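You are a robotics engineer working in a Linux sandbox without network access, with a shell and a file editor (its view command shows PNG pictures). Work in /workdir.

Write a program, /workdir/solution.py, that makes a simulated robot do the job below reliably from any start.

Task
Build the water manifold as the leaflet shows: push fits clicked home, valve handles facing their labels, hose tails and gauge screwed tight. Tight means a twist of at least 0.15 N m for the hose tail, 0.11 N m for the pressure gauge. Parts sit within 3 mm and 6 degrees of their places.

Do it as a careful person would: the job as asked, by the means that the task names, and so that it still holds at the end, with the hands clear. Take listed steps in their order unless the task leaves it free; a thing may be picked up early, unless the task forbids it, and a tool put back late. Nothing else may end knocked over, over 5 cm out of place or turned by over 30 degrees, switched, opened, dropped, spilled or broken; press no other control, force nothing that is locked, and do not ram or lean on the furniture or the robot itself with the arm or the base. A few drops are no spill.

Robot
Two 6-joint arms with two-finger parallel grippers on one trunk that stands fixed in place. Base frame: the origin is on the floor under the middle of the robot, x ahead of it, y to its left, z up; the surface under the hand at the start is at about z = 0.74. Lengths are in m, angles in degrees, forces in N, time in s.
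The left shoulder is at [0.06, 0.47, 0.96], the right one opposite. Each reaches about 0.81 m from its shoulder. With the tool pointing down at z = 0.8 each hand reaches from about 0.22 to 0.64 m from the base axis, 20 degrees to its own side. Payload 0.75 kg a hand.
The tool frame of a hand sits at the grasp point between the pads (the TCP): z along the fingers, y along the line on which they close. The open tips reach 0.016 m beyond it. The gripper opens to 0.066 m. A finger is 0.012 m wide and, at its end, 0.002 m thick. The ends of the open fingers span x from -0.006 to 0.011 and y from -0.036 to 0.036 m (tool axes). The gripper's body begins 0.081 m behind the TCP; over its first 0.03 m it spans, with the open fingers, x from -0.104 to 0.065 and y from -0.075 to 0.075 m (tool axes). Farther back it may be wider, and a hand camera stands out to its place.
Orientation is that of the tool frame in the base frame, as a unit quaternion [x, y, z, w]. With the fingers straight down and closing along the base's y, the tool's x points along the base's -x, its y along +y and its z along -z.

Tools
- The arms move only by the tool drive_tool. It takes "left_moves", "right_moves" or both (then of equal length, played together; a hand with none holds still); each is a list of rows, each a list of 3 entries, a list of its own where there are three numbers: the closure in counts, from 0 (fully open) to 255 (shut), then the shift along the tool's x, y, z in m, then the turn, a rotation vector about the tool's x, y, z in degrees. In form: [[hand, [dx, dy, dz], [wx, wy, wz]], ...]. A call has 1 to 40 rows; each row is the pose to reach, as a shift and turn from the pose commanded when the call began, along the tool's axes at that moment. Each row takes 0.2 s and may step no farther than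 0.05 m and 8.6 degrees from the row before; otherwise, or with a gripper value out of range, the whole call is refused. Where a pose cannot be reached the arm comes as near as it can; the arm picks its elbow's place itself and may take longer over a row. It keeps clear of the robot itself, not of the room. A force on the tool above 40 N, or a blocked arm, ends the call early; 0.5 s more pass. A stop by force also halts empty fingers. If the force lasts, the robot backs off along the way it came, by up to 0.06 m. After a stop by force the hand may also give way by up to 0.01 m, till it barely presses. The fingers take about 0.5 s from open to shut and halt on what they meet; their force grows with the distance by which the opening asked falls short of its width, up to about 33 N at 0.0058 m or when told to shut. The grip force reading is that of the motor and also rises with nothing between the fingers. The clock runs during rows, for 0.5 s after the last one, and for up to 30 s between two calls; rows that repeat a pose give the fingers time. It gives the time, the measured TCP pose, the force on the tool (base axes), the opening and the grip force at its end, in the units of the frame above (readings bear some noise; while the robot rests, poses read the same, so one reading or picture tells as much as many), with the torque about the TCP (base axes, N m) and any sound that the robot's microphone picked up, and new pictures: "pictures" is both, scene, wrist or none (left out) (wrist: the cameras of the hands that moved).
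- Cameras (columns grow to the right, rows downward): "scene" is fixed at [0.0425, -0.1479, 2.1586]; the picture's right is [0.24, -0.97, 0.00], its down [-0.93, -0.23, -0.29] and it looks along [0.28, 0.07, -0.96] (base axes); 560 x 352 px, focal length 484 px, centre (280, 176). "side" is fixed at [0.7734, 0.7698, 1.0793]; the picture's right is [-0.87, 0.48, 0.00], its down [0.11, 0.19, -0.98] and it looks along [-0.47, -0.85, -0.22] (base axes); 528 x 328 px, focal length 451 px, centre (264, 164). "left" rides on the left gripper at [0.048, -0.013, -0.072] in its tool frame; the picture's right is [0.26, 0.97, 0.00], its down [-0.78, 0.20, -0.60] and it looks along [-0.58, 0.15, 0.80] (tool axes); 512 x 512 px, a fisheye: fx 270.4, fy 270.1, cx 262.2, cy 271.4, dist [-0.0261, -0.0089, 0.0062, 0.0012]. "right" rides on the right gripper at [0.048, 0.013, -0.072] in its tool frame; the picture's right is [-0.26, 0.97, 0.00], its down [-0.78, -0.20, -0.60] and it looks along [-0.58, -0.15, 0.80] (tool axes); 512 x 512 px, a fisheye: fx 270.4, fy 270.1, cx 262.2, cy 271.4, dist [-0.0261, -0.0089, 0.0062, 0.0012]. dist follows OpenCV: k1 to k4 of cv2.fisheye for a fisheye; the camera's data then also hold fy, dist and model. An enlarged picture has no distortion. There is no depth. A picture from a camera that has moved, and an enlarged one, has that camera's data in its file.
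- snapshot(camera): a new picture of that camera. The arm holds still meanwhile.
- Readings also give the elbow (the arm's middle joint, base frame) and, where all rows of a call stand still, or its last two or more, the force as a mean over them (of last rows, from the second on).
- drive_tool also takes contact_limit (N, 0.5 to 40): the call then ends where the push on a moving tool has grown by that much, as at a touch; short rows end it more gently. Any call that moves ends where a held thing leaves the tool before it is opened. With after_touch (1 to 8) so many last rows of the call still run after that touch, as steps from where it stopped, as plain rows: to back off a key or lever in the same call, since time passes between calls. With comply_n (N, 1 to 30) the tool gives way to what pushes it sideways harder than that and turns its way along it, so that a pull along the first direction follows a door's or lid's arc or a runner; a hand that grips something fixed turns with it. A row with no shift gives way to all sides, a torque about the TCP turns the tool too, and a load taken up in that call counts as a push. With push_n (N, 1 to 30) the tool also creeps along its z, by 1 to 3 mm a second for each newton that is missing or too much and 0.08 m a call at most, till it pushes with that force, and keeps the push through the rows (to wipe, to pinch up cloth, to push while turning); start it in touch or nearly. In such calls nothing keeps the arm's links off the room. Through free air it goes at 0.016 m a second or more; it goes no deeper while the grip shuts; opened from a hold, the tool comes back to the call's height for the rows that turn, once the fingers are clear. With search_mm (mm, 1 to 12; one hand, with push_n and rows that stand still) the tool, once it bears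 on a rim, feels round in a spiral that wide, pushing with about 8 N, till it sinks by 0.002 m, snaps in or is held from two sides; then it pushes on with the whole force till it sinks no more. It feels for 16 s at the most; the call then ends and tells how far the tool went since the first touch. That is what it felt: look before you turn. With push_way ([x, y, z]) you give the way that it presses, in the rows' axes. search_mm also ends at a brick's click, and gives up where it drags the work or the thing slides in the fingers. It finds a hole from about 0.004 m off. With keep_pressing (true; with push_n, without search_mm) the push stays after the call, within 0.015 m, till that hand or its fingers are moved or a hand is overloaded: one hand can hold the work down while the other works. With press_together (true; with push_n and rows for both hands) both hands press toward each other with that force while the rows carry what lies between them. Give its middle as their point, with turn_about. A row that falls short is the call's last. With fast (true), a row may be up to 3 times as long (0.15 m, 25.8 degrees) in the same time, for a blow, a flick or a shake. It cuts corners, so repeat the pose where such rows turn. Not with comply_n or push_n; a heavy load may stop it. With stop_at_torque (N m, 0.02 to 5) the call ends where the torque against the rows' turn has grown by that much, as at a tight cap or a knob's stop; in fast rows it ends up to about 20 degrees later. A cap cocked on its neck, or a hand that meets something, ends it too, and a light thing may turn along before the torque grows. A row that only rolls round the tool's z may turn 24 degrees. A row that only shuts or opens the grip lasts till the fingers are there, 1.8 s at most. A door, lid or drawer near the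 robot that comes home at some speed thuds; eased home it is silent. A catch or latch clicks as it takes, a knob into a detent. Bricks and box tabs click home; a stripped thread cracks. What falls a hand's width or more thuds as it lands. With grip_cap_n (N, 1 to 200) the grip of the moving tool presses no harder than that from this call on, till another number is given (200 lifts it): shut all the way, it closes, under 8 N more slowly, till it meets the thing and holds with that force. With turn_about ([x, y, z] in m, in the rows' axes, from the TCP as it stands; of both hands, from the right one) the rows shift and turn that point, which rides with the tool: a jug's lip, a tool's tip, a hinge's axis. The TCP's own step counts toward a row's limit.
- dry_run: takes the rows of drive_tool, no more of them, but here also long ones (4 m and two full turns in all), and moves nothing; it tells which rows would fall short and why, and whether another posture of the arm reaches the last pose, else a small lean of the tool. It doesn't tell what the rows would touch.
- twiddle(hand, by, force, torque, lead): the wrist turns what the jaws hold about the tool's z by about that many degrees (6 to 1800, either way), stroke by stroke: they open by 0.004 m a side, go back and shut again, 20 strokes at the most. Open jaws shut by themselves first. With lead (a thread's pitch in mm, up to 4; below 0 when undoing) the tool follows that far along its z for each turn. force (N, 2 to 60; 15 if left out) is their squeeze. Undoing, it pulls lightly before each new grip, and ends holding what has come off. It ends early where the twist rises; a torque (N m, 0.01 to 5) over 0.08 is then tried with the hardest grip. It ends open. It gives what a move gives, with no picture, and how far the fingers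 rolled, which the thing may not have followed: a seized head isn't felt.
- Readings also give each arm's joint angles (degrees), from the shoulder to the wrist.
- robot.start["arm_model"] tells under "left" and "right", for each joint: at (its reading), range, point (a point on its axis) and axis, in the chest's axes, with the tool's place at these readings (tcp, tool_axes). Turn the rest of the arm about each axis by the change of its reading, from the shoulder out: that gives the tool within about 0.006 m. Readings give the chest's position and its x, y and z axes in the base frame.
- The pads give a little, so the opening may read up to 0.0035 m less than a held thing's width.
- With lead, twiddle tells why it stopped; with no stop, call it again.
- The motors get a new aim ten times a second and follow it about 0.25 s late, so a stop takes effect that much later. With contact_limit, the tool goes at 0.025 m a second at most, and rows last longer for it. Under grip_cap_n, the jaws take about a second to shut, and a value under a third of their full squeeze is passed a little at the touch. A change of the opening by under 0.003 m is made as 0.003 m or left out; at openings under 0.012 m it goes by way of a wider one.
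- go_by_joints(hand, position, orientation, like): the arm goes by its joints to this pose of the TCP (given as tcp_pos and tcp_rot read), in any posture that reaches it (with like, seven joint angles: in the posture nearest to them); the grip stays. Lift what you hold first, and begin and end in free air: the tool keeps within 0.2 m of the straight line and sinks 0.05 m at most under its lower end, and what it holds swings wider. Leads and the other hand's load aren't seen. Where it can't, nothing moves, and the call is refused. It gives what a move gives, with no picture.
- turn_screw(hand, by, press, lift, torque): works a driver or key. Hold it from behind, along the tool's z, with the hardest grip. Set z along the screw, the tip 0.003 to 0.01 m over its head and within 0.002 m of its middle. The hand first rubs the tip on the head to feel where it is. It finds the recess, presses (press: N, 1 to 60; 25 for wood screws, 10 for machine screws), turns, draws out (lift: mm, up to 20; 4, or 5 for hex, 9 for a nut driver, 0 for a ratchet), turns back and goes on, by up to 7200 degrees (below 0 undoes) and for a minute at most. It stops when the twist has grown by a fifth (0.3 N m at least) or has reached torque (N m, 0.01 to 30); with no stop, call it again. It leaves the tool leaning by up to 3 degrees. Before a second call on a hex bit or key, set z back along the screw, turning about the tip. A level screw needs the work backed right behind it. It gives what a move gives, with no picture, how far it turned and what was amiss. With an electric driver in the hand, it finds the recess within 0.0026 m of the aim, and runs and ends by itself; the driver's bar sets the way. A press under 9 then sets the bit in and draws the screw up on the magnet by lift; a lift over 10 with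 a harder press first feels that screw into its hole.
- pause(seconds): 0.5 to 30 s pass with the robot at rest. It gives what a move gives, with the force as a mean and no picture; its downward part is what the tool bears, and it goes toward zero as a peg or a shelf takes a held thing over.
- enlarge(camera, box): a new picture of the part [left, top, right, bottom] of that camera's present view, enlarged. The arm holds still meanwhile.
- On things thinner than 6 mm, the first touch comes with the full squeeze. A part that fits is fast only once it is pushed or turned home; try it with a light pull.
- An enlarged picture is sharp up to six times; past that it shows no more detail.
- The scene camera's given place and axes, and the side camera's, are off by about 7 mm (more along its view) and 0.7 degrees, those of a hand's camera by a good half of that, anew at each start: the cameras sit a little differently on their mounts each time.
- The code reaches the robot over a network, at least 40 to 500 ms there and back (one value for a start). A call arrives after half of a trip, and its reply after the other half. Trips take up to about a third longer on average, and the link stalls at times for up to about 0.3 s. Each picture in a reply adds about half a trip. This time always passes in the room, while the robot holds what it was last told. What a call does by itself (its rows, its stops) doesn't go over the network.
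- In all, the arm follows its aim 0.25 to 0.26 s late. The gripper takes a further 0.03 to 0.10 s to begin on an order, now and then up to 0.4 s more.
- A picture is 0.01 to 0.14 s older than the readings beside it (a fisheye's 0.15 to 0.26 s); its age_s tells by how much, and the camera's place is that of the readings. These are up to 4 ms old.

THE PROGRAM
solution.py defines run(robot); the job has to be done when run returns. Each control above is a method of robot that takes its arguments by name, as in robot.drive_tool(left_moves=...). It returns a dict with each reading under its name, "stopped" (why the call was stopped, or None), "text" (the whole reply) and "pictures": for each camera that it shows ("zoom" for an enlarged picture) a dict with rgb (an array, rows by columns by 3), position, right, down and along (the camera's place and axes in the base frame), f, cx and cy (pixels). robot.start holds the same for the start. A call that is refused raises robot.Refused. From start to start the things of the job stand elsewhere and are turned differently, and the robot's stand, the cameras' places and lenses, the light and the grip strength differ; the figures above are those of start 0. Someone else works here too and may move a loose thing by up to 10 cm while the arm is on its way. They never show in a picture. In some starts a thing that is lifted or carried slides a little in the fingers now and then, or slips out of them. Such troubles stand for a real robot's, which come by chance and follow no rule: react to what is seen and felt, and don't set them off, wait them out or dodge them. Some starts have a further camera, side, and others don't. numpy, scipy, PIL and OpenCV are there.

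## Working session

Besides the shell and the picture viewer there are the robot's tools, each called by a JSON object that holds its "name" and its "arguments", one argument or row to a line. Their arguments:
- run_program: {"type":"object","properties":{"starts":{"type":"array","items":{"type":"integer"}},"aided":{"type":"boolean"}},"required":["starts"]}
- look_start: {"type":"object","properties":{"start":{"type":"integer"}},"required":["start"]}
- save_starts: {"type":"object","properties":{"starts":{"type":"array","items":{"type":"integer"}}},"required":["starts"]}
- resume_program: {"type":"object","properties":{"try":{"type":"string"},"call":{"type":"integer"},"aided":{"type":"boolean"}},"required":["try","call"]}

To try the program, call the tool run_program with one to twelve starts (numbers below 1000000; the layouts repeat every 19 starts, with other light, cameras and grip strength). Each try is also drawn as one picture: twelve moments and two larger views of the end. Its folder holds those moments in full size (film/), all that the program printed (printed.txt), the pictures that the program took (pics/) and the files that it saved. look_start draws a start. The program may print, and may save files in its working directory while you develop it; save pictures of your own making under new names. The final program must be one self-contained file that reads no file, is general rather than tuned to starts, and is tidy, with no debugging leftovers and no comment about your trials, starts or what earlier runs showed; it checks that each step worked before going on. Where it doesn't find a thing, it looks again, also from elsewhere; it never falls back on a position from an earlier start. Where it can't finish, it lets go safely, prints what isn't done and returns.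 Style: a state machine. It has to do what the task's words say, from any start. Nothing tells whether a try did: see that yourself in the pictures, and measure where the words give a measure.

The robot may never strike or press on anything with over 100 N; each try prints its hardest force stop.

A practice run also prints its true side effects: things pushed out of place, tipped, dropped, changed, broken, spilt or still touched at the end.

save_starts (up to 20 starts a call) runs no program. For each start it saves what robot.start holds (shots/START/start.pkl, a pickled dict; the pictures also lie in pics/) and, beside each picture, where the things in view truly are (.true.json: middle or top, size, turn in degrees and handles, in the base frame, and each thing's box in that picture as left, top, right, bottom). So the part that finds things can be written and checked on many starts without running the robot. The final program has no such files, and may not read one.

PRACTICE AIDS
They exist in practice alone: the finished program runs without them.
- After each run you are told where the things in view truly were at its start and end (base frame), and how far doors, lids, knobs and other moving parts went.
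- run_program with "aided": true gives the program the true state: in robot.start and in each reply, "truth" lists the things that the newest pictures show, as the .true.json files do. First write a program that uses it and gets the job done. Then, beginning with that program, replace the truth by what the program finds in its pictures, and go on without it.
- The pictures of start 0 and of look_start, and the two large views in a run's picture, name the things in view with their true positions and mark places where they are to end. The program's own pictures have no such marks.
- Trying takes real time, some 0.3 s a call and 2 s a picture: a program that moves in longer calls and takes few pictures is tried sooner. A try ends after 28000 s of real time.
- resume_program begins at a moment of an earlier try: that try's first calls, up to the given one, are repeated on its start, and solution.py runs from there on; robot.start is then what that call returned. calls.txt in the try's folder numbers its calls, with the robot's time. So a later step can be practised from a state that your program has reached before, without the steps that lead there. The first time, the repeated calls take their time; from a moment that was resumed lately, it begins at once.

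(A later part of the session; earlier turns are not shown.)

```bash
cd /workdir && cat src/70_hands.py
```

```text
# ------------------------------------------------------------------------------------ looking
PARKED = np.array([84.0, -40, 128, 0, 88, 0])
LEAST_SHARE, GOOD_SHARE = 0.35, 0.6         # of a part's edges, for it to count as seen, and as seen beyond doubt


class Eyes:
    """Measures through the cameras of the hands, and keeps track of what a hand holds."""

    def __init__(self, robot, plan):
        self.robot, self.plan, self.arms = robot, plan, plan.arms
        self.held = self.in_hand = None     # the part in a hand, and its pose in the tool's frame

    def find_mount(self, arm):
        """Where the hand camera really sits, from where it sees the open finger tips.

        The brighter of two pictures, pixel by pixel, leaves little but the fingers dark."""
        picture = dict(arm.grip(WIDEST, 200, hold=1, pictures='wrist')['pictures'][arm.side])
        if self.robot.start[arm.side + '_opening'] > WIDEST - MM and arm.side in self.robot.start['pictures']:
            picture['rgb'] = np.maximum(picture['rgb'], self.robot.start['pictures'][arm.side]['rgb'])
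        view = View(picture)
        stated = inv(view.stated) @ forward(arm.side, arm.q)
        tips = finger_solids(WIDEST, FINGER[:2], 0)
        starts = [search([view], tips, shift(z=k * 0.006) @ stated, spread(3, 0.1, inv(stated))) for k in range(-2, 3)]
        fits = [refine([view], tips, stated, spread(4, 0.3, inv(stated)), start=start) for start in starts]
        arm.mount = max(fits, key=lambda fit: fit.share).T
        log('mount', arm.side, [round(fit.share, 2) for fit in fits], show(inv(stated) @ arm.mount))  #dev

    def fixed(self, *spared):
        """The solids of the board, with the bodies of the parts that are fast on it."""
        return BOARD + [p.solids[0].moved(p.T) for p in self.plan.parts if p.state == 'fast' and p not in spared]

    def scenery(self, seen, *spared):
        """What a camera that sees the board at that pose may see besides the fixed solids."""
        parts = [p for p in self.plan.parts if p not in spared and p is not self.held]
        return [(TABLE, seen)] + [(p.solids[p.state == 'fast':], seen @ p.T) for p in parts]

    def around(self, arm, *spared):
        """The same for a hand's camera, with the fingers and what they hold."""
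        bodies = self.scenery(inv(arm.camera()), *spared) + [(finger_solids(arm.opening), arm.mount)]
        if self.held and self.held not in spared:
            bodies.append((self.held.solids, arm.mount @ self.in_hand))
        return bodies

    def evidence(self, arm, view, *spared):
        seen = inv(arm.camera())
        return Evidence(view, seen, [(self.fixed(*spared) + TRIM, seen)] + self.around(arm, *spared))

    def fit(self, arm, view, part, T, doubt):
        """Fits a part that is expected at T on the board; gives its pose there and the fit."""
        seen = inv(arm.camera())
        fit = align([view], part.solids, seen @ T, doubt, self.around(arm, part) + [(self.fixed(part), seen)])
        return arm.camera() @ fit.T, fit

    def look(self, arm):
        """Takes a picture once the arm is at rest, and corrects the arm's calibration by the board in it."""
        if arm.side not in arm.reply.get('pictures', {}):
            arm.send([arm.command] * 2, pictures='wrist')
        view = View(arm.reply['pictures'][arm.side])
        doubt = 2 * arm.board_doubt() + spread(1.5, 0.5, arm.tool())
        at_hand = adjoint(inv(arm.tool())) @ doubt @ adjoint(inv(arm.tool())).T
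        unsure = np.trace(at_hand[:3, :3]) > (4.5 * MM) ** 2
        for method in (refine, align)[int(unsure):]:
            fit = method([view], self.fixed(), inv(arm.camera()), doubt, self.around(arm))
            log('    look', arm.side, method.__name__, round(fit.share, 2), round(fit.count), show(inv(arm.tool()) @ arm.camera() @ fit.T @ arm.tool()))  #dev
            if fit.share > 0.55 and fit.count > 60:
                arm.calibrate(fit)
                break
        return view

    def close_up(self, arm, view, points, margin):
        """An enlarged picture of some points on the board, with a margin around them."""
        seen = apply(inv(arm.camera()), np.reshape(points, (-1, 3)))
        uv, reach = view.project(seen), view.f * margin / norm(seen, axis=1)[:, None]
        low, high = (uv - reach).min(0), (uv + reach).max(0)
        half = np.clip((high - low).max() / 2, 45, 150)
        corner = np.clip((low + high) / 2 - half, 0, view.size - 2 * half)
        box = np.r_[corner, corner + 2 * half].round().astype(int).tolist()
        return View(self.robot.enlarge(camera=arm.side, box=box)['pictures']['zoom'])

    def locate(self, arm, part):
        """Corrects a resting part's pose by a close look, or forgets the part if it is not there."""
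        kind, view = part.kind, self.look(arm)
        for _ in range(3):
            before = part.middle
            close = self.evidence(arm, self.close_up(arm, view, before, kind.size + 0.015), part)
            guesses = [part.T, *part.others] + [kind.reversed(part.T)] * (kind.family == 'riser')
            poses, share = close.judge(kind, [guesses], 4)
            log('locate', kind.name, close.table, round(close.cover(kind, poses[0]), 2), show(inv(shift(*before)) @ poses[0] @ inv(part.T) @ shift(*before)))  #dev
            if share < GOOD_SHARE:
                options = [close.measure(kind, close.scan(kind, seed)) for seed in close.seeds(kind)[:2]]
                poses, share = close.judge(kind, [[poses[0]] + [found[0] for found, _ in options]], 2)
                log('  again', close.table, round(close.cover(kind, poses[0]), 2), show(inv(shift(*before)) @ poses[0] @ inv(part.T) @ shift(*before)))  #dev
            note_fit(self, arm, close.view, part, part.T, poses[0], share)  #dev
            if share < LEAST_SHARE or close.cover(kind, poses[0]) < 0.05:
                break
            part.T, part.others = poses[0], ()
            tell(arm, part)  #dev
            if norm(part.middle - before) < 0.008:
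                return
        self.plan.parts.remove(part)
        raise Trouble(f'the {kind.name} is not where it was seen')

    def see_held(self, arm, view, mm, degrees):
        """Measures how the held part sits between the fingers; it may have slid there."""
        part, T = self.held, arm.tool() @ self.in_hand
        close, fits = self.close_up(arm, view, apply(T, part.kind.corners), 0.008), []
        for mm, degrees, discount in ((mm, degrees, 0), (6, 14, 0.06)):
            doubt = spread([mm, 0.5, mm], [1, degrees, 1], inv(self.in_hand))
            found, fit = self.fit(arm, close, part, T, doubt + spread(0, [0, 0, degrees * (not part.kind.is_round)]))
            log('held', part.kind.name, round(fit.share, 2), round(fit.count), show(inv(arm.tool()) @ found @ inv(self.in_hand)))  #dev
            fits.append((fit.share - discount, found))
            if fit.share > GOOD_SHARE + 0.1:
                break
        share, found = max(fits, key=lambda option: option[0])
        note_fit(self, arm, close, part, T, found, share)  #dev
        if share < LEAST_SHARE:
            raise Trouble(f'the {part.kind.name} is not seen in the hand')
        self.in_hand = inv(arm.tool()) @ found

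    def see_manifold(self, arm, view, point, reach=0.03):
        """How far from its nominal place this arm now finds a point of the manifold, and the close-up of it."""
        close = self.close_up(arm, view, point, reach)
        doubt = arm.board_doubt() + spread(0.7, 0.1, shift(*point))
        fit = refine([view, close], self.fixed(), inv(arm.camera()), doubt, self.around(arm), reaches=(6, 3))
        log('    shift', round(fit.share, 2), round(fit.count), ((apply(arm.camera() @ fit.T, point) - point) * 1000).round(1))  #dev
        if fit.share < LEAST_SHARE:
            raise Trouble('the manifold is not where it was seen')
        return shift(*apply(arm.camera() @ fit.T, point) - point), close

    def see_standing(self, arm, part, goal):
        """Measures a part that stands in or near its place; gives its pose and whether a handle showed well."""
        kind = part.kind
        moved, close = self.see_manifold(arm, self.look(arm), part.middle, kind.size + 0.008)
        T = moved @ upright_to(part.T, shift(*goal[:2, 3], part.T[2, 3]))
        evidence = self.evidence(arm, close, part)
        if not kind.is_round:
            T = T @ rz(max(np.arange(-180, 180, 6.0), key=lambda a: evidence.cover(kind, T @ rz(a)) - abs(a) / 2000))
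        found, fit = self.fit(arm, close, part, T, spread([1, 1, 2.5], [1.5, 1.5, 5]))
        log('  standing', kind.name, round(fit.share, 2), round(evidence.cover(kind, found), 2), show(inv(goal) @ inv(moved) @ found), deg(np.sqrt(fit.cov[5, 5])).round(2))  #dev
        note_fit(self, arm, close, part, T, found, fit.share)  #dev
        tell(arm, part)  #dev
        if fit.share < LEAST_SHARE:
            return None, False
        return inv(moved) @ found, fit.share > 0.55 and fit.cov[5, 5] < rad(0.5) ** 2


# ----------------------------------------------------------------------------------- handling
Stroke = collections.namedtuple('Stroke', 'arm axis tool width opening angle')


class Hands(Eyes):
    """Moves the arms among the parts, and the parts with them."""

    def __init__(self, robot, plan):
        super().__init__(robot, plan)
        self.width = self.taken_at = None   # of the grip on the held part

    def travel(self, arm, q):
        """Takes an arm to joint angles by a free path, with the other arm out of the way."""
        if not np.isfinite(q).all():
            raise Trouble(f'the {arm.side} arm cannot reach there')
        if q is not PARKED:
            self.park(*(other for other in self.arms if other is not arm))
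        for stop in self.plan.path(arm, q, [part_spheres(self.held.kind, self.in_hand)] if self.held else []):
            if self.held:
                arm.glide(stop)
            else:
                arm.go(stop)

    def park(self, *arms):
        for arm in arms:
            if np.abs(arm.q - PARKED).max() > 5:
                self.travel(arm, PARKED)

    def go_and_look(self, arms, target, azimuth, lean, distance):
        """Points the best placed of the arms' cameras at a target; gives that arm and its view."""
        views = [self.plan.viewpoint(arm, target, azimuth, lean, distance) for arm in arms]
        (cost, q), arm = min(zip(views, arms), key=lambda option: option[0][0])
        if np.isinf(cost):
            return None, None
        self.travel(arm, q)
        if arm.mount is None:
            self.find_mount(arm)
        return arm, self.look(arm)

    def approach(self, arm, tool, q, opening):
        """Brings the open fingers before a grip."""
        self.travel(arm, arm.joints(backed_off(tool), q[4] < 0))
        arm.grip(opening, 200, hold=1, pictures='wrist')

    @staticmethod
    def reach(arm, tool):
        """Moves the open fingers in around a part."""
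        arm.line(tool @ shift(z=-0.03))
        arm.line(tool, pace=0.012)
        if norm(arm.tool()[:3, 3] - tool[:3, 3]) > 0.007:
            raise Trouble(f'something is in the way of the {arm.side} hand')
        miss = arm.settle(np.zeros(3), tool[:3, 3], 1.2 * MM, 2)
        log('   reach miss', (miss * 1000).round(1), 'lean', angle_between(tool[:3, 2], [0, 0, -1]).round(), arm.q.round())  #dev

    @staticmethod
    def clasp(arm, kind, width):
        """Shuts the fingers on a part."""
        arm.grip(0, kind.squeeze, hold=1)
        if not -0.007 < arm.opening - width < 0.003:
            raise Trouble(f'the fingers did not close on the {kind.name}')

    @staticmethod
    def withdraw(arm, opening):
        """Opens the fingers and backs away along them."""
        arm.grip(opening, 200, hold=1)
        arm.line(backed_off(arm.tool()), pace=0.014, hold=2, pictures='wrist')

    def pick(self, arm, part, place, fitting):
        """Takes a part with a grip that suits the place it is bound for, and lifts it."""
        kind, near = part.kind, None
        for _ in range(5):
            grip = self.plan.grip(arm, part, place, fitting, near)
            if grip is None:
                raise Trouble(f'no grip on the {kind.name}')
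            tool, q, self.width, opening = grip
            if near is not None and np.abs(q - near).max() < 20:
                break
            self.approach(arm, tool, q, opening)
            self.locate(arm, part)
            near = q
        else:
            raise Trouble(f'the {kind.name} looks different from each side')
        if abs(arm.opening - opening) > 2 * MM:
            arm.grip(opening)
        self.reach(arm, tool)
        self.clasp(arm, kind, self.width)
        log('pick', kind.name, arm.side, 'width', self.width, arm.opening, arm.reply[arm.side + '_finger_force'])  #dev
        self.held, self.in_hand, self.taken_at, part.state = part, inv(tool) @ part.T, (tool, q), 'held'
        if kind is WASHER:
            across, squash = self.in_hand[1, :3] * [1, 1, 0], 1 - (arm.opening + 0.5 * MM) / self.width
            part.solids = [WASHER.solids[0].moved(pose(np.eye(3) - squash * np.outer(across, across), (0, 0, 0)))]
        arm.line(lifted(arm.tool()), pace=0.015, hold=2, pictures='wrist')
        self.see_held(arm, self.look(arm), 3, 6)

    def carry(self, arm, place, height, fitting=False):
        """Brings the held part over a place; gives the tool's pose there and how wide to open."""
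        way = self.plan.placing(arm, self.held, self.in_hand, self.width, place, fitting)
        if way is None:
            raise Trouble(f'the {self.held.kind.name} cannot be held at its place')
        tool, q, opening = way
        self.travel(arm, arm.joints(lifted(tool), q[4] < 0))
        arm.line(shift(z=height) @ tool, hold=2, pictures='wrist')
        return tool, opening

    def let_go(self, arm, opening, state):
        part = self.held
        part.T, part.state, part.solids, self.held = arm.tool() @ self.in_hand, state, part.kind.solids, None
        self.withdraw(arm, opening)

    def lower(self, arm, T, opening):
        """Lets the held part down till it rests at T, and leaves it there."""
        part, low = self.held, shift(z=-0.3 * MM) @ T
        arm.line(low @ inv(self.in_hand), pace=0.005)
        miss = arm.settle(self.in_hand[:3, 3], low[:3, 3], MM, 2)
        log('set down', (miss * 1000).round(1), arm.force.round(1))  #dev
        self.let_go(arm, opening, 'loose')
        part.T = T

    def set_down(self, arm, place):
        part = self.held
        tool, opening = self.carry(arm, place, 0.015)
        self.see_held(arm, self.look(arm), 1.5, 3)
        self.lower(arm, upright_to(tool @ self.in_hand, place), opening)
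        self.locate(arm, part)

    def put_back(self, arm):
        """Returns the held part to where it was taken."""
        tool, q = self.taken_at
        self.travel(arm, arm.joints(lifted(tool), q[4] < 0))
        corners = apply(tool @ self.in_hand, self.held.kind.corners)
        rise = np.clip((ground(corners[:, :2], -2 * MM) - corners[:, 2]).max(), 0, 0.02)
        self.lower(arm, shift(z=rise) @ tool @ self.in_hand, open_width(self.width, FINGER_GAPS[1]))

    def offer(self, arm, goal, height, carrier):
        """Holds the part over the mouth of its place, which lies so high over the goal and may be a carrier's.

        Gives the part's pose at the goal as this arm finds it, the mouth's offset and how wide to open there."""
        tool, opening = self.carry(arm, goal, height + 0.008, True)
        view = self.look(arm)
        self.see_held(arm, view, 1.5, 3)
        moved, close = self.see_manifold(arm, view, goal[:3, 3] + [0, 0, height - 0.012])
        aside = np.zeros(2)
        if carrier:
            socket = inv(carrier.T) @ shift(*carrier.T[:2, 3], SOCKET_TOP * MM)
            found, fit = self.fit(arm, close, carrier, moved @ carrier.T, spread(0.3, [1, 1, 0.5], socket))
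            aside = (apply(found @ inv(carrier.T), carrier.mouth) - apply(moved, carrier.mouth))[:2] * (fit.share > 0.5)
            log('    carrier', round(fit.share, 2), (aside * 1000).round(1))  #dev
        return upright_to(tool @ self.in_hand, moved @ goal), aside, opening

    def enter(self, arm, place, height, depth):
        """Lines the held part up so high over a place, and lowers it by the depth."""
        arm.line(shift(z=height + 0.003) @ place @ inv(self.in_hand), pace=0.004)
        arm.settle(self.in_hand[:3, 3], place[:3, 3] + [0, 0, height + 0.002], 0.8 * MM, 2)
        state(arm, self, place, 'offered')  #dev
        arm.line(shift(z=height - depth) @ place @ inv(self.in_hand), pace=0.003)
        state(arm, self, place, 'lowered')  #dev

    def height(self, arm, place):
        return (arm.tool() @ self.in_hand)[2, 3] - place[2, 3]

    @staticmethod
    def bearing_down(arm, axis, force):
        """The wrench about the TCP of a push down an upright axis."""
        return np.r_[0, 0, -force, np.cross(axis[:3, 3] - arm.tool()[:3, 3], [0, 0, -force])]

    def push(self, arm, place, force):
        """Pushes the held part a step down toward its place, with about that force."""
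        tool = shift(z=self.height(arm, place) - 0.003) @ place @ inv(self.in_hand)
        arm.follow([arm.joints(tool)], hold=1, wrench=self.bearing_down(arm, place, force))
        state(arm, self, place, f'push {force}')  #dev
        if arm.opening < self.width / 2:
            raise Trouble(f'the {self.held.kind.name} slipped out of the fingers')

    @staticmethod
    def ease(arm):
        """Takes the push off, and leaves the hand where it is."""
        arm.way *= 0.3
        arm.follow([arm.q], wrench=np.zeros(6))

    def take_standing(self, part, angle):
        """Puts open fingers around a part on the manifold, to turn it by the angle or a part of it."""
        stroke = self.plan.stroke(part, angle)
        if stroke is None:
            raise Trouble(f'no grip to turn the {part.kind.name}')
        arm, tool, q, width, opening, angle = stroke
        self.approach(arm, tool, q, opening)
        moved = self.see_manifold(arm, self.look(arm), part.middle - [0, 0, 0.012])[0]
        self.reach(arm, moved @ tool)
        log('  stroke', arm.side, 'width', width, 'angle', round(angle, 1))  #dev
        return Stroke(arm, moved @ part.T, moved @ tool, width, opening, angle)

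    @staticmethod
    def swing(stroke, start, end, pace=6.5, **options):
        """Turns the hand about the stroke's axis from one angle to another; gives the angle reached."""
        arm, axis, tool = stroke[:3]
        angles = np.linspace(start, end, int(abs(end - start) / pace) + 2)[1:]
        arm.follow(arm.joints(axis @ rz(angles) @ inv(axis) @ tool), **options)
        middle = (start + end) / 2
        return middle + wrap(heading((arm.tool() @ inv(tool))[:3, 0]) - middle)

    def wrench_on(self, stroke, kind, angle, force, **options):
        """Grips, bears down, turns and lets go; gives the angle turned and whether the twist stopped the turn."""
        arm = stroke.arm
        self.clasp(arm, kind, stroke.width)
        for share in (0.5, 1) if force > 10 else ():
            stroke = stroke._replace(tool=shift(z=-0.5 * MM) @ stroke.tool)
            self.swing(stroke, 0, 0, hold=1, wrench=self.bearing_down(arm, stroke.axis, share * force))
        before = arm.torque[2], arm.force[2]  #dev
        turned = self.swing(stroke, 0, angle, wrench=self.bearing_down(arm, stroke.axis, force), **options)
        stopped = arm.reply['stopped']
        log(f'  turned {turned:.1f} of {angle:.1f} F{force} {bool(stopped)} tz {before[0]:.2f} {arm.torque[2]:.2f} Fz {before[1]:.0f} {arm.force[2]:.0f}', show(inv(stroke.axis @ rz(turned)) @ arm.tool() @ inv(stroke.tool) @ stroke.axis), arm.opening)  #dev
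        if stopped and 'torque' not in stopped:
            raise Trouble(f'the {arm.side} arm was {stopped}')
        if not stopped:
            self.ease(arm)
        arm.grip(stroke.opening, 200, hold=1)
        return turned, bool(stopped)
```

```bash
cd /workdir && cat src/50_planning.py
```

```text
# ---------------------------------------------------------------------------------- planning
BACK_OFF, LIFT = 0.055, 0.045       # the straight ways to and from a grip
FAR = 0.03                          # a gap wider than this is as good as any
LEAST_GAP = -1.8 * MM               # where nothing else will do, a finger may scrape along something
FINGER_GAPS = (0.008, 0.004)        # between an open finger and the part, at each side
AZIMUTHS = np.arange(0, 360, 15.0)
LEANS = (0, 15, 30, 40, 50, 58, 66, 75, 85, 95, 110, 125, 140, 160, 180)
PLATFORM = box((-400, 205), (-620, 620), (0, 855))      # the robot's own, in the base frame


class Part:
    """One part, where it is, and how far it has got: loose, held, laid (in its place) or fast."""

    def __init__(self, kind, T, *others):
        self.kind, self.T, self.state, self.solids = kind, T, 'loose', kind.solids
        self.others = others        # poses that would look much the same from where it was seen

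    @property
    def middle(self):
        return apply(self.T, self.kind.middle)

    @property
    def mouth(self):
        return apply(self.T, [0, 0, self.kind.length])

    def blocks(self):
        return [block.moved(self.T) for block in self.kind.blocks]


Leg = collections.namedtuple('Leg', 'cost part arm place')      # one arm takes one part to one place


def part_spheres(kind, in_hand):
    """A group of spheres, like those of the hand, for a part that it holds."""
    spheres = [(0, 0, z, kind.radius + 2 * MM) for z in np.linspace(6 * MM, kind.length - 6 * MM, 5)]
    if not kind.is_round:
        spheres += [(-0.03, 0, z, 0.01) for z in (0.018, 0.033, 0.048)]
    spheres = np.array(spheres)
    return np.c_[apply(in_hand, spheres[:, :3]), spheres[:, 3], np.zeros(len(spheres))]


def clearance(tools, opening, blocks, groups=HAND):
    """The least gap between the blocks and the hand at each of these poses."""
    gaps = np.full(len(tools), FAR)
    if not len(tools):
        return gaps
    position, axes = tools[:, :3, 3], np.ascontiguousarray(np.swapaxes(tools[:, :3, :3], 1, 2))
    blocks = [b for b in blocks if b.distance(position[::1 + len(tools) // 400]).min() < 0.3]
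    for group in groups:
        centre = group[:, :3].mean(0)
        size = (norm(group[:, :3] - centre, axis=1) + group[:, 3]).max()
        origin = position + axes[:, 1] * np.reshape(group[0, 4] * opening / 2, (-1, 1))
        middles = origin + centre @ axes
        for block in blocks:
            i = np.flatnonzero((block.distance(middles) - size < gaps) & (gaps > -4 * MM))
            if len(i):
                points = origin[i, None] + group[:, :3] @ axes[i]
                found = block.distance(points.reshape(-1, 3)).reshape(len(i), -1) - group[:, 3]
                gaps[i] = np.minimum(gaps[i], found.min(1))
    return gaps


def forearm_clearance(arm, q, blocks):
    frames = joint_frames(arm.side, q + arm.offsets)
    elbow, wrist = (apply(inv(arm.board), frames[k][:, :3, 3]) for k in (2, 3))
    points = np.concatenate([wrist + t * (elbow - wrist) for t in (0.15, 0.35, 0.6)])
    tall = [b for b in blocks if b.frame[2, 3] + norm(b.half) > 0.09]
    return np.min([b.distance(points) for b in tall], 0).reshape(3, -1).min(0) - 0.04


def gap_cost(gap):
    scrape = np.where(gap < 0, 7 - 6000 * gap, 0)
    return np.where(gap > LEAST_GAP, 3 * np.exp(-np.maximum(gap, 0) / 0.0025) + scrape, np.inf)


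def turning_cost(angle):
    return np.where(np.abs(wrap(angle)) < 1, 0, 2 + np.abs(wrap(angle)) / 90)


def joint_cost(q):
    """How near joint angles are to a limit, to full stretch or to the wrist's singularity."""
    pitch = np.abs(q[..., 4])
    cost = (np.maximum(48 - q[..., 2], 0) / 14) ** 2 + (np.maximum(25 - pitch, 0) / 14) ** 2
    cost += (np.maximum(np.abs(q[..., [3, 5]]) - 140, 0) ** 2).sum(-1) / 900 + 0.4 * (q[..., 4] < 0)
    return np.where(((q > LOWEST) & (q < HIGHEST)).all(-1) & (pitch > LEAST_PITCH), cost, np.inf)


def posture_costs(arm, tools, ways):
    """The cost of reaching each tool pose and the poses on the ways from it, and the joints for it."""
    cost, joints = np.full(len(tools), np.inf), np.zeros((len(tools), 6))
    wrist = apply(arm.board, tools[:, :3, 3] - HAND_LENGTH * tools[:, :3, 2])
    i = np.flatnonzero((norm(wrist - SHOULDER[arm.side], axis=1) < 0.604) & (wrist[:, 0] > 0.13))
    plain = arm.joints(np.stack([tools[i]] + [way(tools[i]) for way in ways]), False)
    flipped = wrap((plain + arm.offsets) * [1, 1, 1, 1, -1, 1] + [0, 0, 0, 180, 0, 180]) - arm.offsets
    for q in (plain, flipped):
        each = joint_cost(q)
        smooth = (np.abs(q - q[0]).max((0, 2), initial=0) < 50) & (q[..., 4] * q[0, :, 4] > 0).all(0)
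        total = np.where(smooth, 0.6 * each[0] + 0.4 * each.max(0), np.inf)
        better = total < cost[i]
        cost[i[better]], joints[i[better]] = total[better], q[0, better]
    return cost, joints


def backed_off(tools):
    return tools @ shift(z=-BACK_OFF)


def lifted(tools):
    return shift(z=LIFT) @ tools


def pad_point(back):
    """The middle of the pads, so far from the TCP toward the tips."""
    return shift(2.5 * MM + 0.1 * back, 0, back)


def open_width(width, gap):
    return np.minimum(width + 2 * gap, WIDEST)


class Grips:
    """The ways to hold a kind of part: tool poses in its frame, by style and by azimuth about its axis."""

    def __init__(self, kind):
        styles = np.array([(*station, lean, roll, back) for station in kind.stations for lean in LEANS
                           for roll in (0, 180) for back in kind.backs])
        z, radius, cost, self.lean, self.roll, back = styles.T
        self.width = 2 * radius
        held = tool_turn(AZIMUTHS, self.lean[:, None], self.roll[:, None])
        self.poses = shift(z=z[:, None]) @ held @ inv(pad_point(back))[:, None]
        n = 1 if kind.is_round else len(AZIMUTHS)
        tools, width = self.poses[:, :n].reshape(-1, 4, 4), np.repeat(self.width, n)
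        gap = np.full(len(tools), -FAR)
        i = np.flatnonzero(clearance(tools, width + 0.002, kind.blocks, FACES) > 0.5 * MM)
        gap[i] = np.min([clearance(tools[i] @ shift(z=-k * 0.012), width[i] + 0.008, kind.blocks) for k in range(3)], 0)
        near = np.where(gap > -0.5 * MM, gap_cost(gap + 0.5 * MM), np.inf)
        self.cost = (cost + (back / 0.01) ** 2 / 2)[:, None] + near.reshape(-1, n) + 0 * AZIMUTHS
        self.usable = np.isfinite(self.cost).any(1, keepdims=True)
        self.blind = (1.5 * (self.roll > 0) * (self.lean > 10) + 0.4 * (self.lean < 25))[:, None]     # a poor view


class Planner:
    """Chooses grips, places to set parts down and paths, clear of everything known."""

    def __init__(self, arms):
        self.arms = arms
        self.parts = []
        self.leaflet = []
        self.last = None        # the style of the grip that was planned last
        self.grips = {kind: Grips(kind) for kind in KINDS if kind not in VALVES}
        self.grips.update(dict.fromkeys(VALVES, Grips(VALVES[0])))

    def obstacles(self, *spared):
        """All but the supports, grown a little: a finger may brush a support, but nothing else."""
        blocks = FIXTURES[len(SUPPORTS):] + self.leaflet + [PLATFORM.moved(inv(self.arms[0].board))]
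        blocks += [b for part in self.parts if part not in spared and part.state != 'held' for b in part.blocks()]
        return [Block(b.frame, b.half + 1.5 * MM, b.is_round) for b in blocks]

    def hold_costs(self, arm, tools, width, blocks, ways=(backed_off, lifted)):
        """For tool poses that hold a part so wide: their cost, their joints and how wide to open there."""
        cost, joints = posture_costs(arm, tools, ways)
        width, opening = np.full(len(tools), width), np.zeros(len(tools))
        i = np.flatnonzero(np.isfinite(cost))
        shut = clearance(tools[i], width[i], SUPPORTS + blocks)
        cost[i[shut <= LEAST_GAP]] = np.inf
        i, shut = i[shut > LEAST_GAP], shut[shut > LEAST_GAP]
        if len(i):
            shut = np.minimum(shut, forearm_clearance(arm, joints[i], blocks))
        best = np.full(len(i), np.inf)
        for extra, gap in zip((0, 0.8), FINGER_GAPS):
            k = np.flatnonzero(best > extra + gap_cost(shut))
            wide, at = open_width(width[i[k]], gap), tools[i[k]]
            free = np.minimum(shut[k], clearance(at, wide, SUPPORTS + blocks))
            for back in (0.015, 0.035):
                free = np.minimum(free, clearance(at @ shift(z=-back), wide, blocks))
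            total = extra + gap_cost(free)
            better = total < best[k]
            best[k[better]], opening[i[k[better]]] = total[better], wide[better]
        cost[i] += best
        return cost + 3 * tools[:, 2, 1] ** 2 + np.maximum(tools[:, 2, 2] + 0.45, 0), joints, opening

    def grip_costs(self, arm, kind, places, blocks, wanted, **options):
        """Tables by place, style and azimuth: the cost of the wanted grips, their joints and their opening."""
        grips, index = self.grips[kind], []
        for n, place in enumerate(places):
            up = place[2] @ grips.poses
            lowest = np.min([up @ point for point in ((0.054, 0, -0.076, 1), (-0.1, 0, -0.111, 1))], 0)
            style, azimuth = np.nonzero(wanted & (up[..., 2] < 0.4) & (np.abs(up[..., 1]) < 0.75) & (lowest > 0.018))
            index.append(np.c_[0 * style + n, style, azimuth])
        n, style, azimuth = index = tuple(np.vstack(index).T)
        tools = np.array(places)[n] @ grips.poses[style, azimuth]
        shape = (len(places),) + grips.cost.shape
        tables = np.full(shape, np.inf, np.float32), np.zeros(shape + (6,), np.float32), np.zeros(shape, np.float32)
        for table, values in zip(tables, self.hold_costs(arm, tools, grips.width[style], blocks, **options)):
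            table[index] = values
        return tables

    def pick_costs(self, arm, kind, places, blocks, wanted=True):
        """Costs by what stays the same while a part is carried: a round part's azimuth does not."""
        own = self.grips[kind].cost
        table = self.grip_costs(arm, kind, places, blocks, wanted & np.isfinite(own))[0] + own
        return table.min(-1, keepdims=True) if kind.is_round else table

    def fit_costs(self, arm, kind, goal, blocks):
        """The same for a part's place in the manifold, where a valve may still be turned."""
        grips = self.grips[kind]
        table = self.grip_costs(arm, kind, [goal], blocks, grips.usable)[0][0] + grips.blind
        if kind.is_round:
            return (table + grips.cost).min(-1, keepdims=True)
        return grips.cost + (table[:, None] + turning_cost(AZIMUTHS - AZIMUTHS[:, None])).min(-1)

    @staticmethod
    def spots(blocks):
        """Free places on the board, spread along it, each with the room around it."""
        x, y = np.meshgrid(np.arange(-0.16, 0.125, 0.01), np.arange(-0.37, 0.375, 0.01))
        points = np.c_[x.ravel(), y.ravel(), np.full(x.size, (BOARD_TOP + 9) * MM)]
        room = np.min([b.distance(points) for b in SUPPORTS[2:] + blocks], 0)
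        room = np.minimum(room, 0.035 + np.minimum(0.165 - np.abs(points[:, 0] + 0.02), 0.4 - np.abs(points[:, 1])))
        worth = np.minimum(room, 0.075) - 0.012 * (points[:, 0] > 0.06) - 0.02 * np.abs(points[:, 1])
        spots = []
        while len(spots) < 7 and worth.max() > 0:
            k = worth.argmax()
            spots.append((shift(*points[k, :2], BOARD_TOP * MM), room[k]))
            worth[norm(points - points[k], axis=1) < 0.085] = 0
        return spots

    def rests(self, part, blocks):
        """Ways to set a part down for a new grip, and a cost for each."""
        kind, rests = part.kind, []
        for spot, room in self.spots(blocks):
            if room > np.hypot(*kind.corners[:, :2].T).max() + 0.008:
                stand = {'riser': 0.6, 'washer': 0.3, 'gauge': 0.8}.get(kind.family, 0)
                rests += [(spot @ rz(yaw) @ kind.upright, stand) for yaw in AZIMUTHS[::24 if kind.is_round else 2]]
            if room > np.hypot(kind.length / 2, kind.radius) + 0.012 and kind is not WASHER:
                lying = min(kind.lying, key=lambda T: norm(T[2, :3] - part.T[2, :3]))
                rests += [(spot @ rz(yaw) @ lying, 0.5) for yaw in AZIMUTHS[::3]]
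        return [T for T, _ in rests], np.array([cost for _, cost in rests])

    def least_pick_cost(self, part, blocks):
        return min(self.pick_costs(arm, part.kind, [part.T], blocks).min() for arm in self.arms)

    def route(self, part, goal, spared=(), later=None):
        """The first leg of the cheapest way to bring a part to the goal, with up to two new grips.

        With later, the part is first set down where it can still be taken once these blocks are there."""
        kind, blocks, regrip = part.kind, self.obstacles(part, *spared), 3.0
        picks = [self.pick_costs(arm, kind, [part.T], blocks)[0] for arm in self.arms]
        best = Leg(np.inf, part, None, None)
        if not any(np.isfinite(pick).any() for pick in picks):
            return best
        blocks = blocks + (later or [])
        fits = [self.fit_costs(arm, kind, goal, blocks) for arm in self.arms]
        for arm, pick, fit in zip(self.arms, picks, fits):
            if later is None and (pick + fit).min() < best.cost:
                best = Leg((pick + fit).min(), part, arm, goal)
        places, extra = self.rests(part, blocks)
        for regrips in (1, 2):
            if best.cost < regrip * regrips + 2.5 or not places:
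                break
            rests = [self.pick_costs(arm, kind, places, blocks, np.isfinite(pick) | np.isfinite(fit) | (regrips > 1))
                     for arm, pick, fit in zip(self.arms, picks, fits)]
            onward = extra + regrip + np.min([(rest + fit).min((1, 2)) for rest, fit in zip(rests, fits)], 0)
            if regrips > 1:
                onward = extra + regrip + np.min([(rest + (rest + onward[:, None, None]).min(0)).min((1, 2))
                                                  for rest in rests], 0)
            for arm, pick, rest in zip(self.arms, picks, rests):
                total = (pick + rest).min((1, 2)) + onward
                if total.min() < best.cost:
                    best = Leg(total.min(), part, arm, places[total.argmin()])
        return best

    def grip(self, arm, part, place, fitting, near=None):
        """The best grip that takes a part to that place: tool pose, joints, width and opening."""
        kind, blocks = part.kind, self.obstacles(part)
        grips = self.grips[kind]
        put = self.fit_costs(arm, kind, place, blocks) if fitting else self.pick_costs(arm, kind, [place], blocks)[0]
        cost, joints, opening = (table[0] for table in
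                                 self.grip_costs(arm, kind, [part.T], blocks, np.isfinite(put + grips.cost)))
        total = cost + grips.cost + put + (0 if near is None else np.abs(joints - near).max(-1) / 40)
        key = np.unravel_index(total.argmin(), total.shape)
        if not np.isfinite(total[key]):
            return None
        self.last = grips, key[0]
        return part.T @ grips.poses[key], joints[key].astype(float), grips.width[key[0]], float(opening[key])

    def regret(self):
        """Makes the last grip, and those like it, less likely to be chosen again."""
        if self.last:
            grips, style = self.last
            grips.cost[(grips.lean == grips.lean[style]) & (grips.roll == grips.roll[style])] += 1.5
        self.last = None

    def placing(self, arm, part, in_hand, width, place, fitting):
        """How to hold a part at a place, given how it sits in the hand: tool pose, joints and opening."""
        turns = np.arange(0, 360, 5.0) if part.kind.is_round or fitting else np.zeros(1)
        tools = place @ rz(turns) @ inv(in_hand)
        cost, joints, opening = self.hold_costs(arm, tools, width, self.obstacles(part))
        k = (cost + (0 if part.kind.is_round else turning_cost(turns))).argmin()
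        return (tools[k], joints[k], opening[k]) if np.isfinite(cost[k]) else None

    def stroke(self, part, angle):
        """The best grip to turn a standing part about its axis by the angle, or as far as one stroke goes.

        Gives the arm, the tool's pose, its joints, the width, the opening and the stroke's angle."""
        grips, best = self.grips[part.kind], (np.inf, None)
        step, needed = int(np.sign(angle)), int(np.ceil(abs(angle) / AZIMUTHS[1]))
        for arm in self.arms:
            cost, joints, opening = (table[0] for table in self.grip_costs(
                arm, part.kind, [part.T], self.obstacles(part), grips.usable & (grips.lean[:, None] < 100),
                ways=(backed_off,)))
            smooth = np.abs(np.roll(joints, -step, 1) - joints).max(-1) < 40
            worst, narrowest = cost, opening
            for k in range(1, min(needed, 16) + 1):
                worst = np.where(np.roll(smooth, (1 - k) * step, 1), np.maximum(worst, np.roll(cost, -k * step, 1)), np.inf)
                narrowest = np.minimum(narrowest, np.roll(opening, -k * step, 1))
                total = worst + grips.cost + grips.blind + 1.5 * np.log2(np.ceil(needed / k))
                key = np.unravel_index(total.argmin(), total.shape)
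                if total[key] < best[0]:
                    self.last = grips, key[0]
                    best = total[key], (arm, part.T @ grips.poses[key], joints[key].astype(float), grips.width[key[0]],
                                        float(narrowest[key]), step * min(abs(angle), k * AZIMUTHS[1]))
        return best[1]

    def viewpoint(self, arm, target, azimuth, lean, distance):
        """The cost and the joints of a view of a point, with the fingers pointing at it about that way."""
        turns = tool_turn(AZIMUTHS, np.arange(0, 61, 15.0)[:, None]).reshape(-1, 4, 4)
        tools, blocks = shift(*target) @ turns @ shift(z=-distance), SUPPORTS + self.obstacles()
        cost, joints = posture_costs(arm, tools, ())
        gap = np.minimum(clearance(tools, WIDEST, blocks), forearm_clearance(arm, joints, blocks))
        cost += gap_cost(gap - 0.02) + angle_between(tools[:, :3, 2], tool_turn(azimuth, lean)[:3, 2]) / 20
        return cost.min(), joints[cost.argmin()]

    def path(self, arm, goal, load=()):
        """Joint angles to go by, from where the arm is to the goal; load holds a held part's spheres.

        The legs between random postures are taken for free until the most promising ones have been checked."""
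        blocks, groups, random = SUPPORTS + self.obstacles(), HAND + list(load), np.random.default_rng(0)
        ends = np.array([arm.q, goal])

        def room(q):
            tools = arm.tool(q)
            gap = np.minimum(clearance(tools, arm.opening, blocks, groups), forearm_clearance(arm, q, blocks))
            return tools[:, :3, 3], gap

        def risk(tcp):
            """Of losing a part that slips out there."""
            beyond = (tcp[..., 0] < -0.19) | (np.abs(tcp[..., 1]) > 0.45)
            return bool(load) * (2500 * np.maximum(tcp[..., 2] - 0.08, 0) + 1000 * beyond)

        def fine(tcp, gap):
            near = end_gaps - 0.2 * np.abs(end_gaps) - 2 * MM + 0.2 * norm(tcp[..., None, :] - end_points, axis=-1)
            return gap > np.minimum(near.min(-1), 0.022)

        end_points, end_gaps = room(ends)
        for count in (60, 250, 600):
            nodes = np.vstack([ends, self.waypoints(arm, ends, count, random)])
            tcp, gap = room(nodes)
            nodes, tcp = nodes[fine(tcp, gap)], tcp[fine(tcp, gap)]
            length = norm(tcp - tcp[:, None], axis=2)
            graph = 30 + np.abs(nodes - nodes[:, None]).max(2) + length * (100 + 0.8 * risk((tcp + tcp[:, None]) / 2))
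            checked = np.eye(len(nodes), dtype=bool)
            for _ in range(40):
                far, before = dijkstra(graph, indices=[0, 1], return_predecessors=True)
                if np.isinf(far[1, 0]):
                    break
                stops = [0]
                while stops[-1] != 1:
                    stops.append(before[1, stops[-1]])
                if checked[stops[:-1], stops[1:]].all():
                    return nodes[stops[1:]]
                promise = np.where(checked, np.inf, far[0, :, None] + graph + far[1])
                a, b = np.unravel_index(np.argsort(promise, axis=None)[:60], graph.shape)
                t = np.linspace(0, 1, 25)[:, None, None]
                way, gap = room((nodes[a] + t * (nodes[b] - nodes[a])).reshape(-1, 6))
                way, gap = way.reshape(len(t), -1, 3), gap.reshape(len(t), -1)
                free = fine(way, gap).all(0) & (norm(way - way[0] - t * (way[-1] - way[0]), axis=2).max(0) < 0.17)
                free &= way[..., 2].min(0) > np.minimum(way[0, :, 2], way[-1, :, 2]) - 0.035
                cost = 30 + np.abs(nodes[a] - nodes[b]).max(1) + 3000 * (FAR - gap.mean(0))
                cost += (norm(np.diff(way, axis=0), axis=2) * (100 + risk(way[1:]))).sum(0)
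                graph[a, b] = graph[b, a] = np.where(free, cost, np.inf)
                checked[a, b] = checked[b, a] = True
        raise Trouble(f'no free path for the {arm.side} arm')

    @staticmethod
    def waypoints(arm, ends, count, random):
        """Postures above both ends of a way, drawn in toward the shoulder, and strewn about between them."""
        t = np.clip(random.uniform(-0.3, 1.3, (count, 1)), 0, 1)
        q = ends[0] + t * (ends[1] - ends[0])
        q[:, 3:] += random.normal(0, 30, (count, 3)) * random.random((count, 1))
        tools, (a, b) = arm.tool(q), arm.tool(ends)[:, :3, 3]
        tools[:, :3, 3] = a + t * (b - a) + random.normal(0, 0.08, (count, 3)) * random.random((count, 1))
        tools[:, 2, 3] = random.uniform(0.07, 0.36, count)
        found = [arm.joints(tools, q[:, 4] < 0)]
        for end in ends:
            found.append(arm.joints(shift(z=np.array([0.03, 0.06, 0.12, 0.2])) @ arm.tool(end), end[4] < 0))
            found.append([np.r_[end[0], -12, 100, wrist] for wrist in (end[3:], (0, 60, 0))])
        found = np.vstack(found)
        return found[np.isfinite(joint_cost(found))]
```

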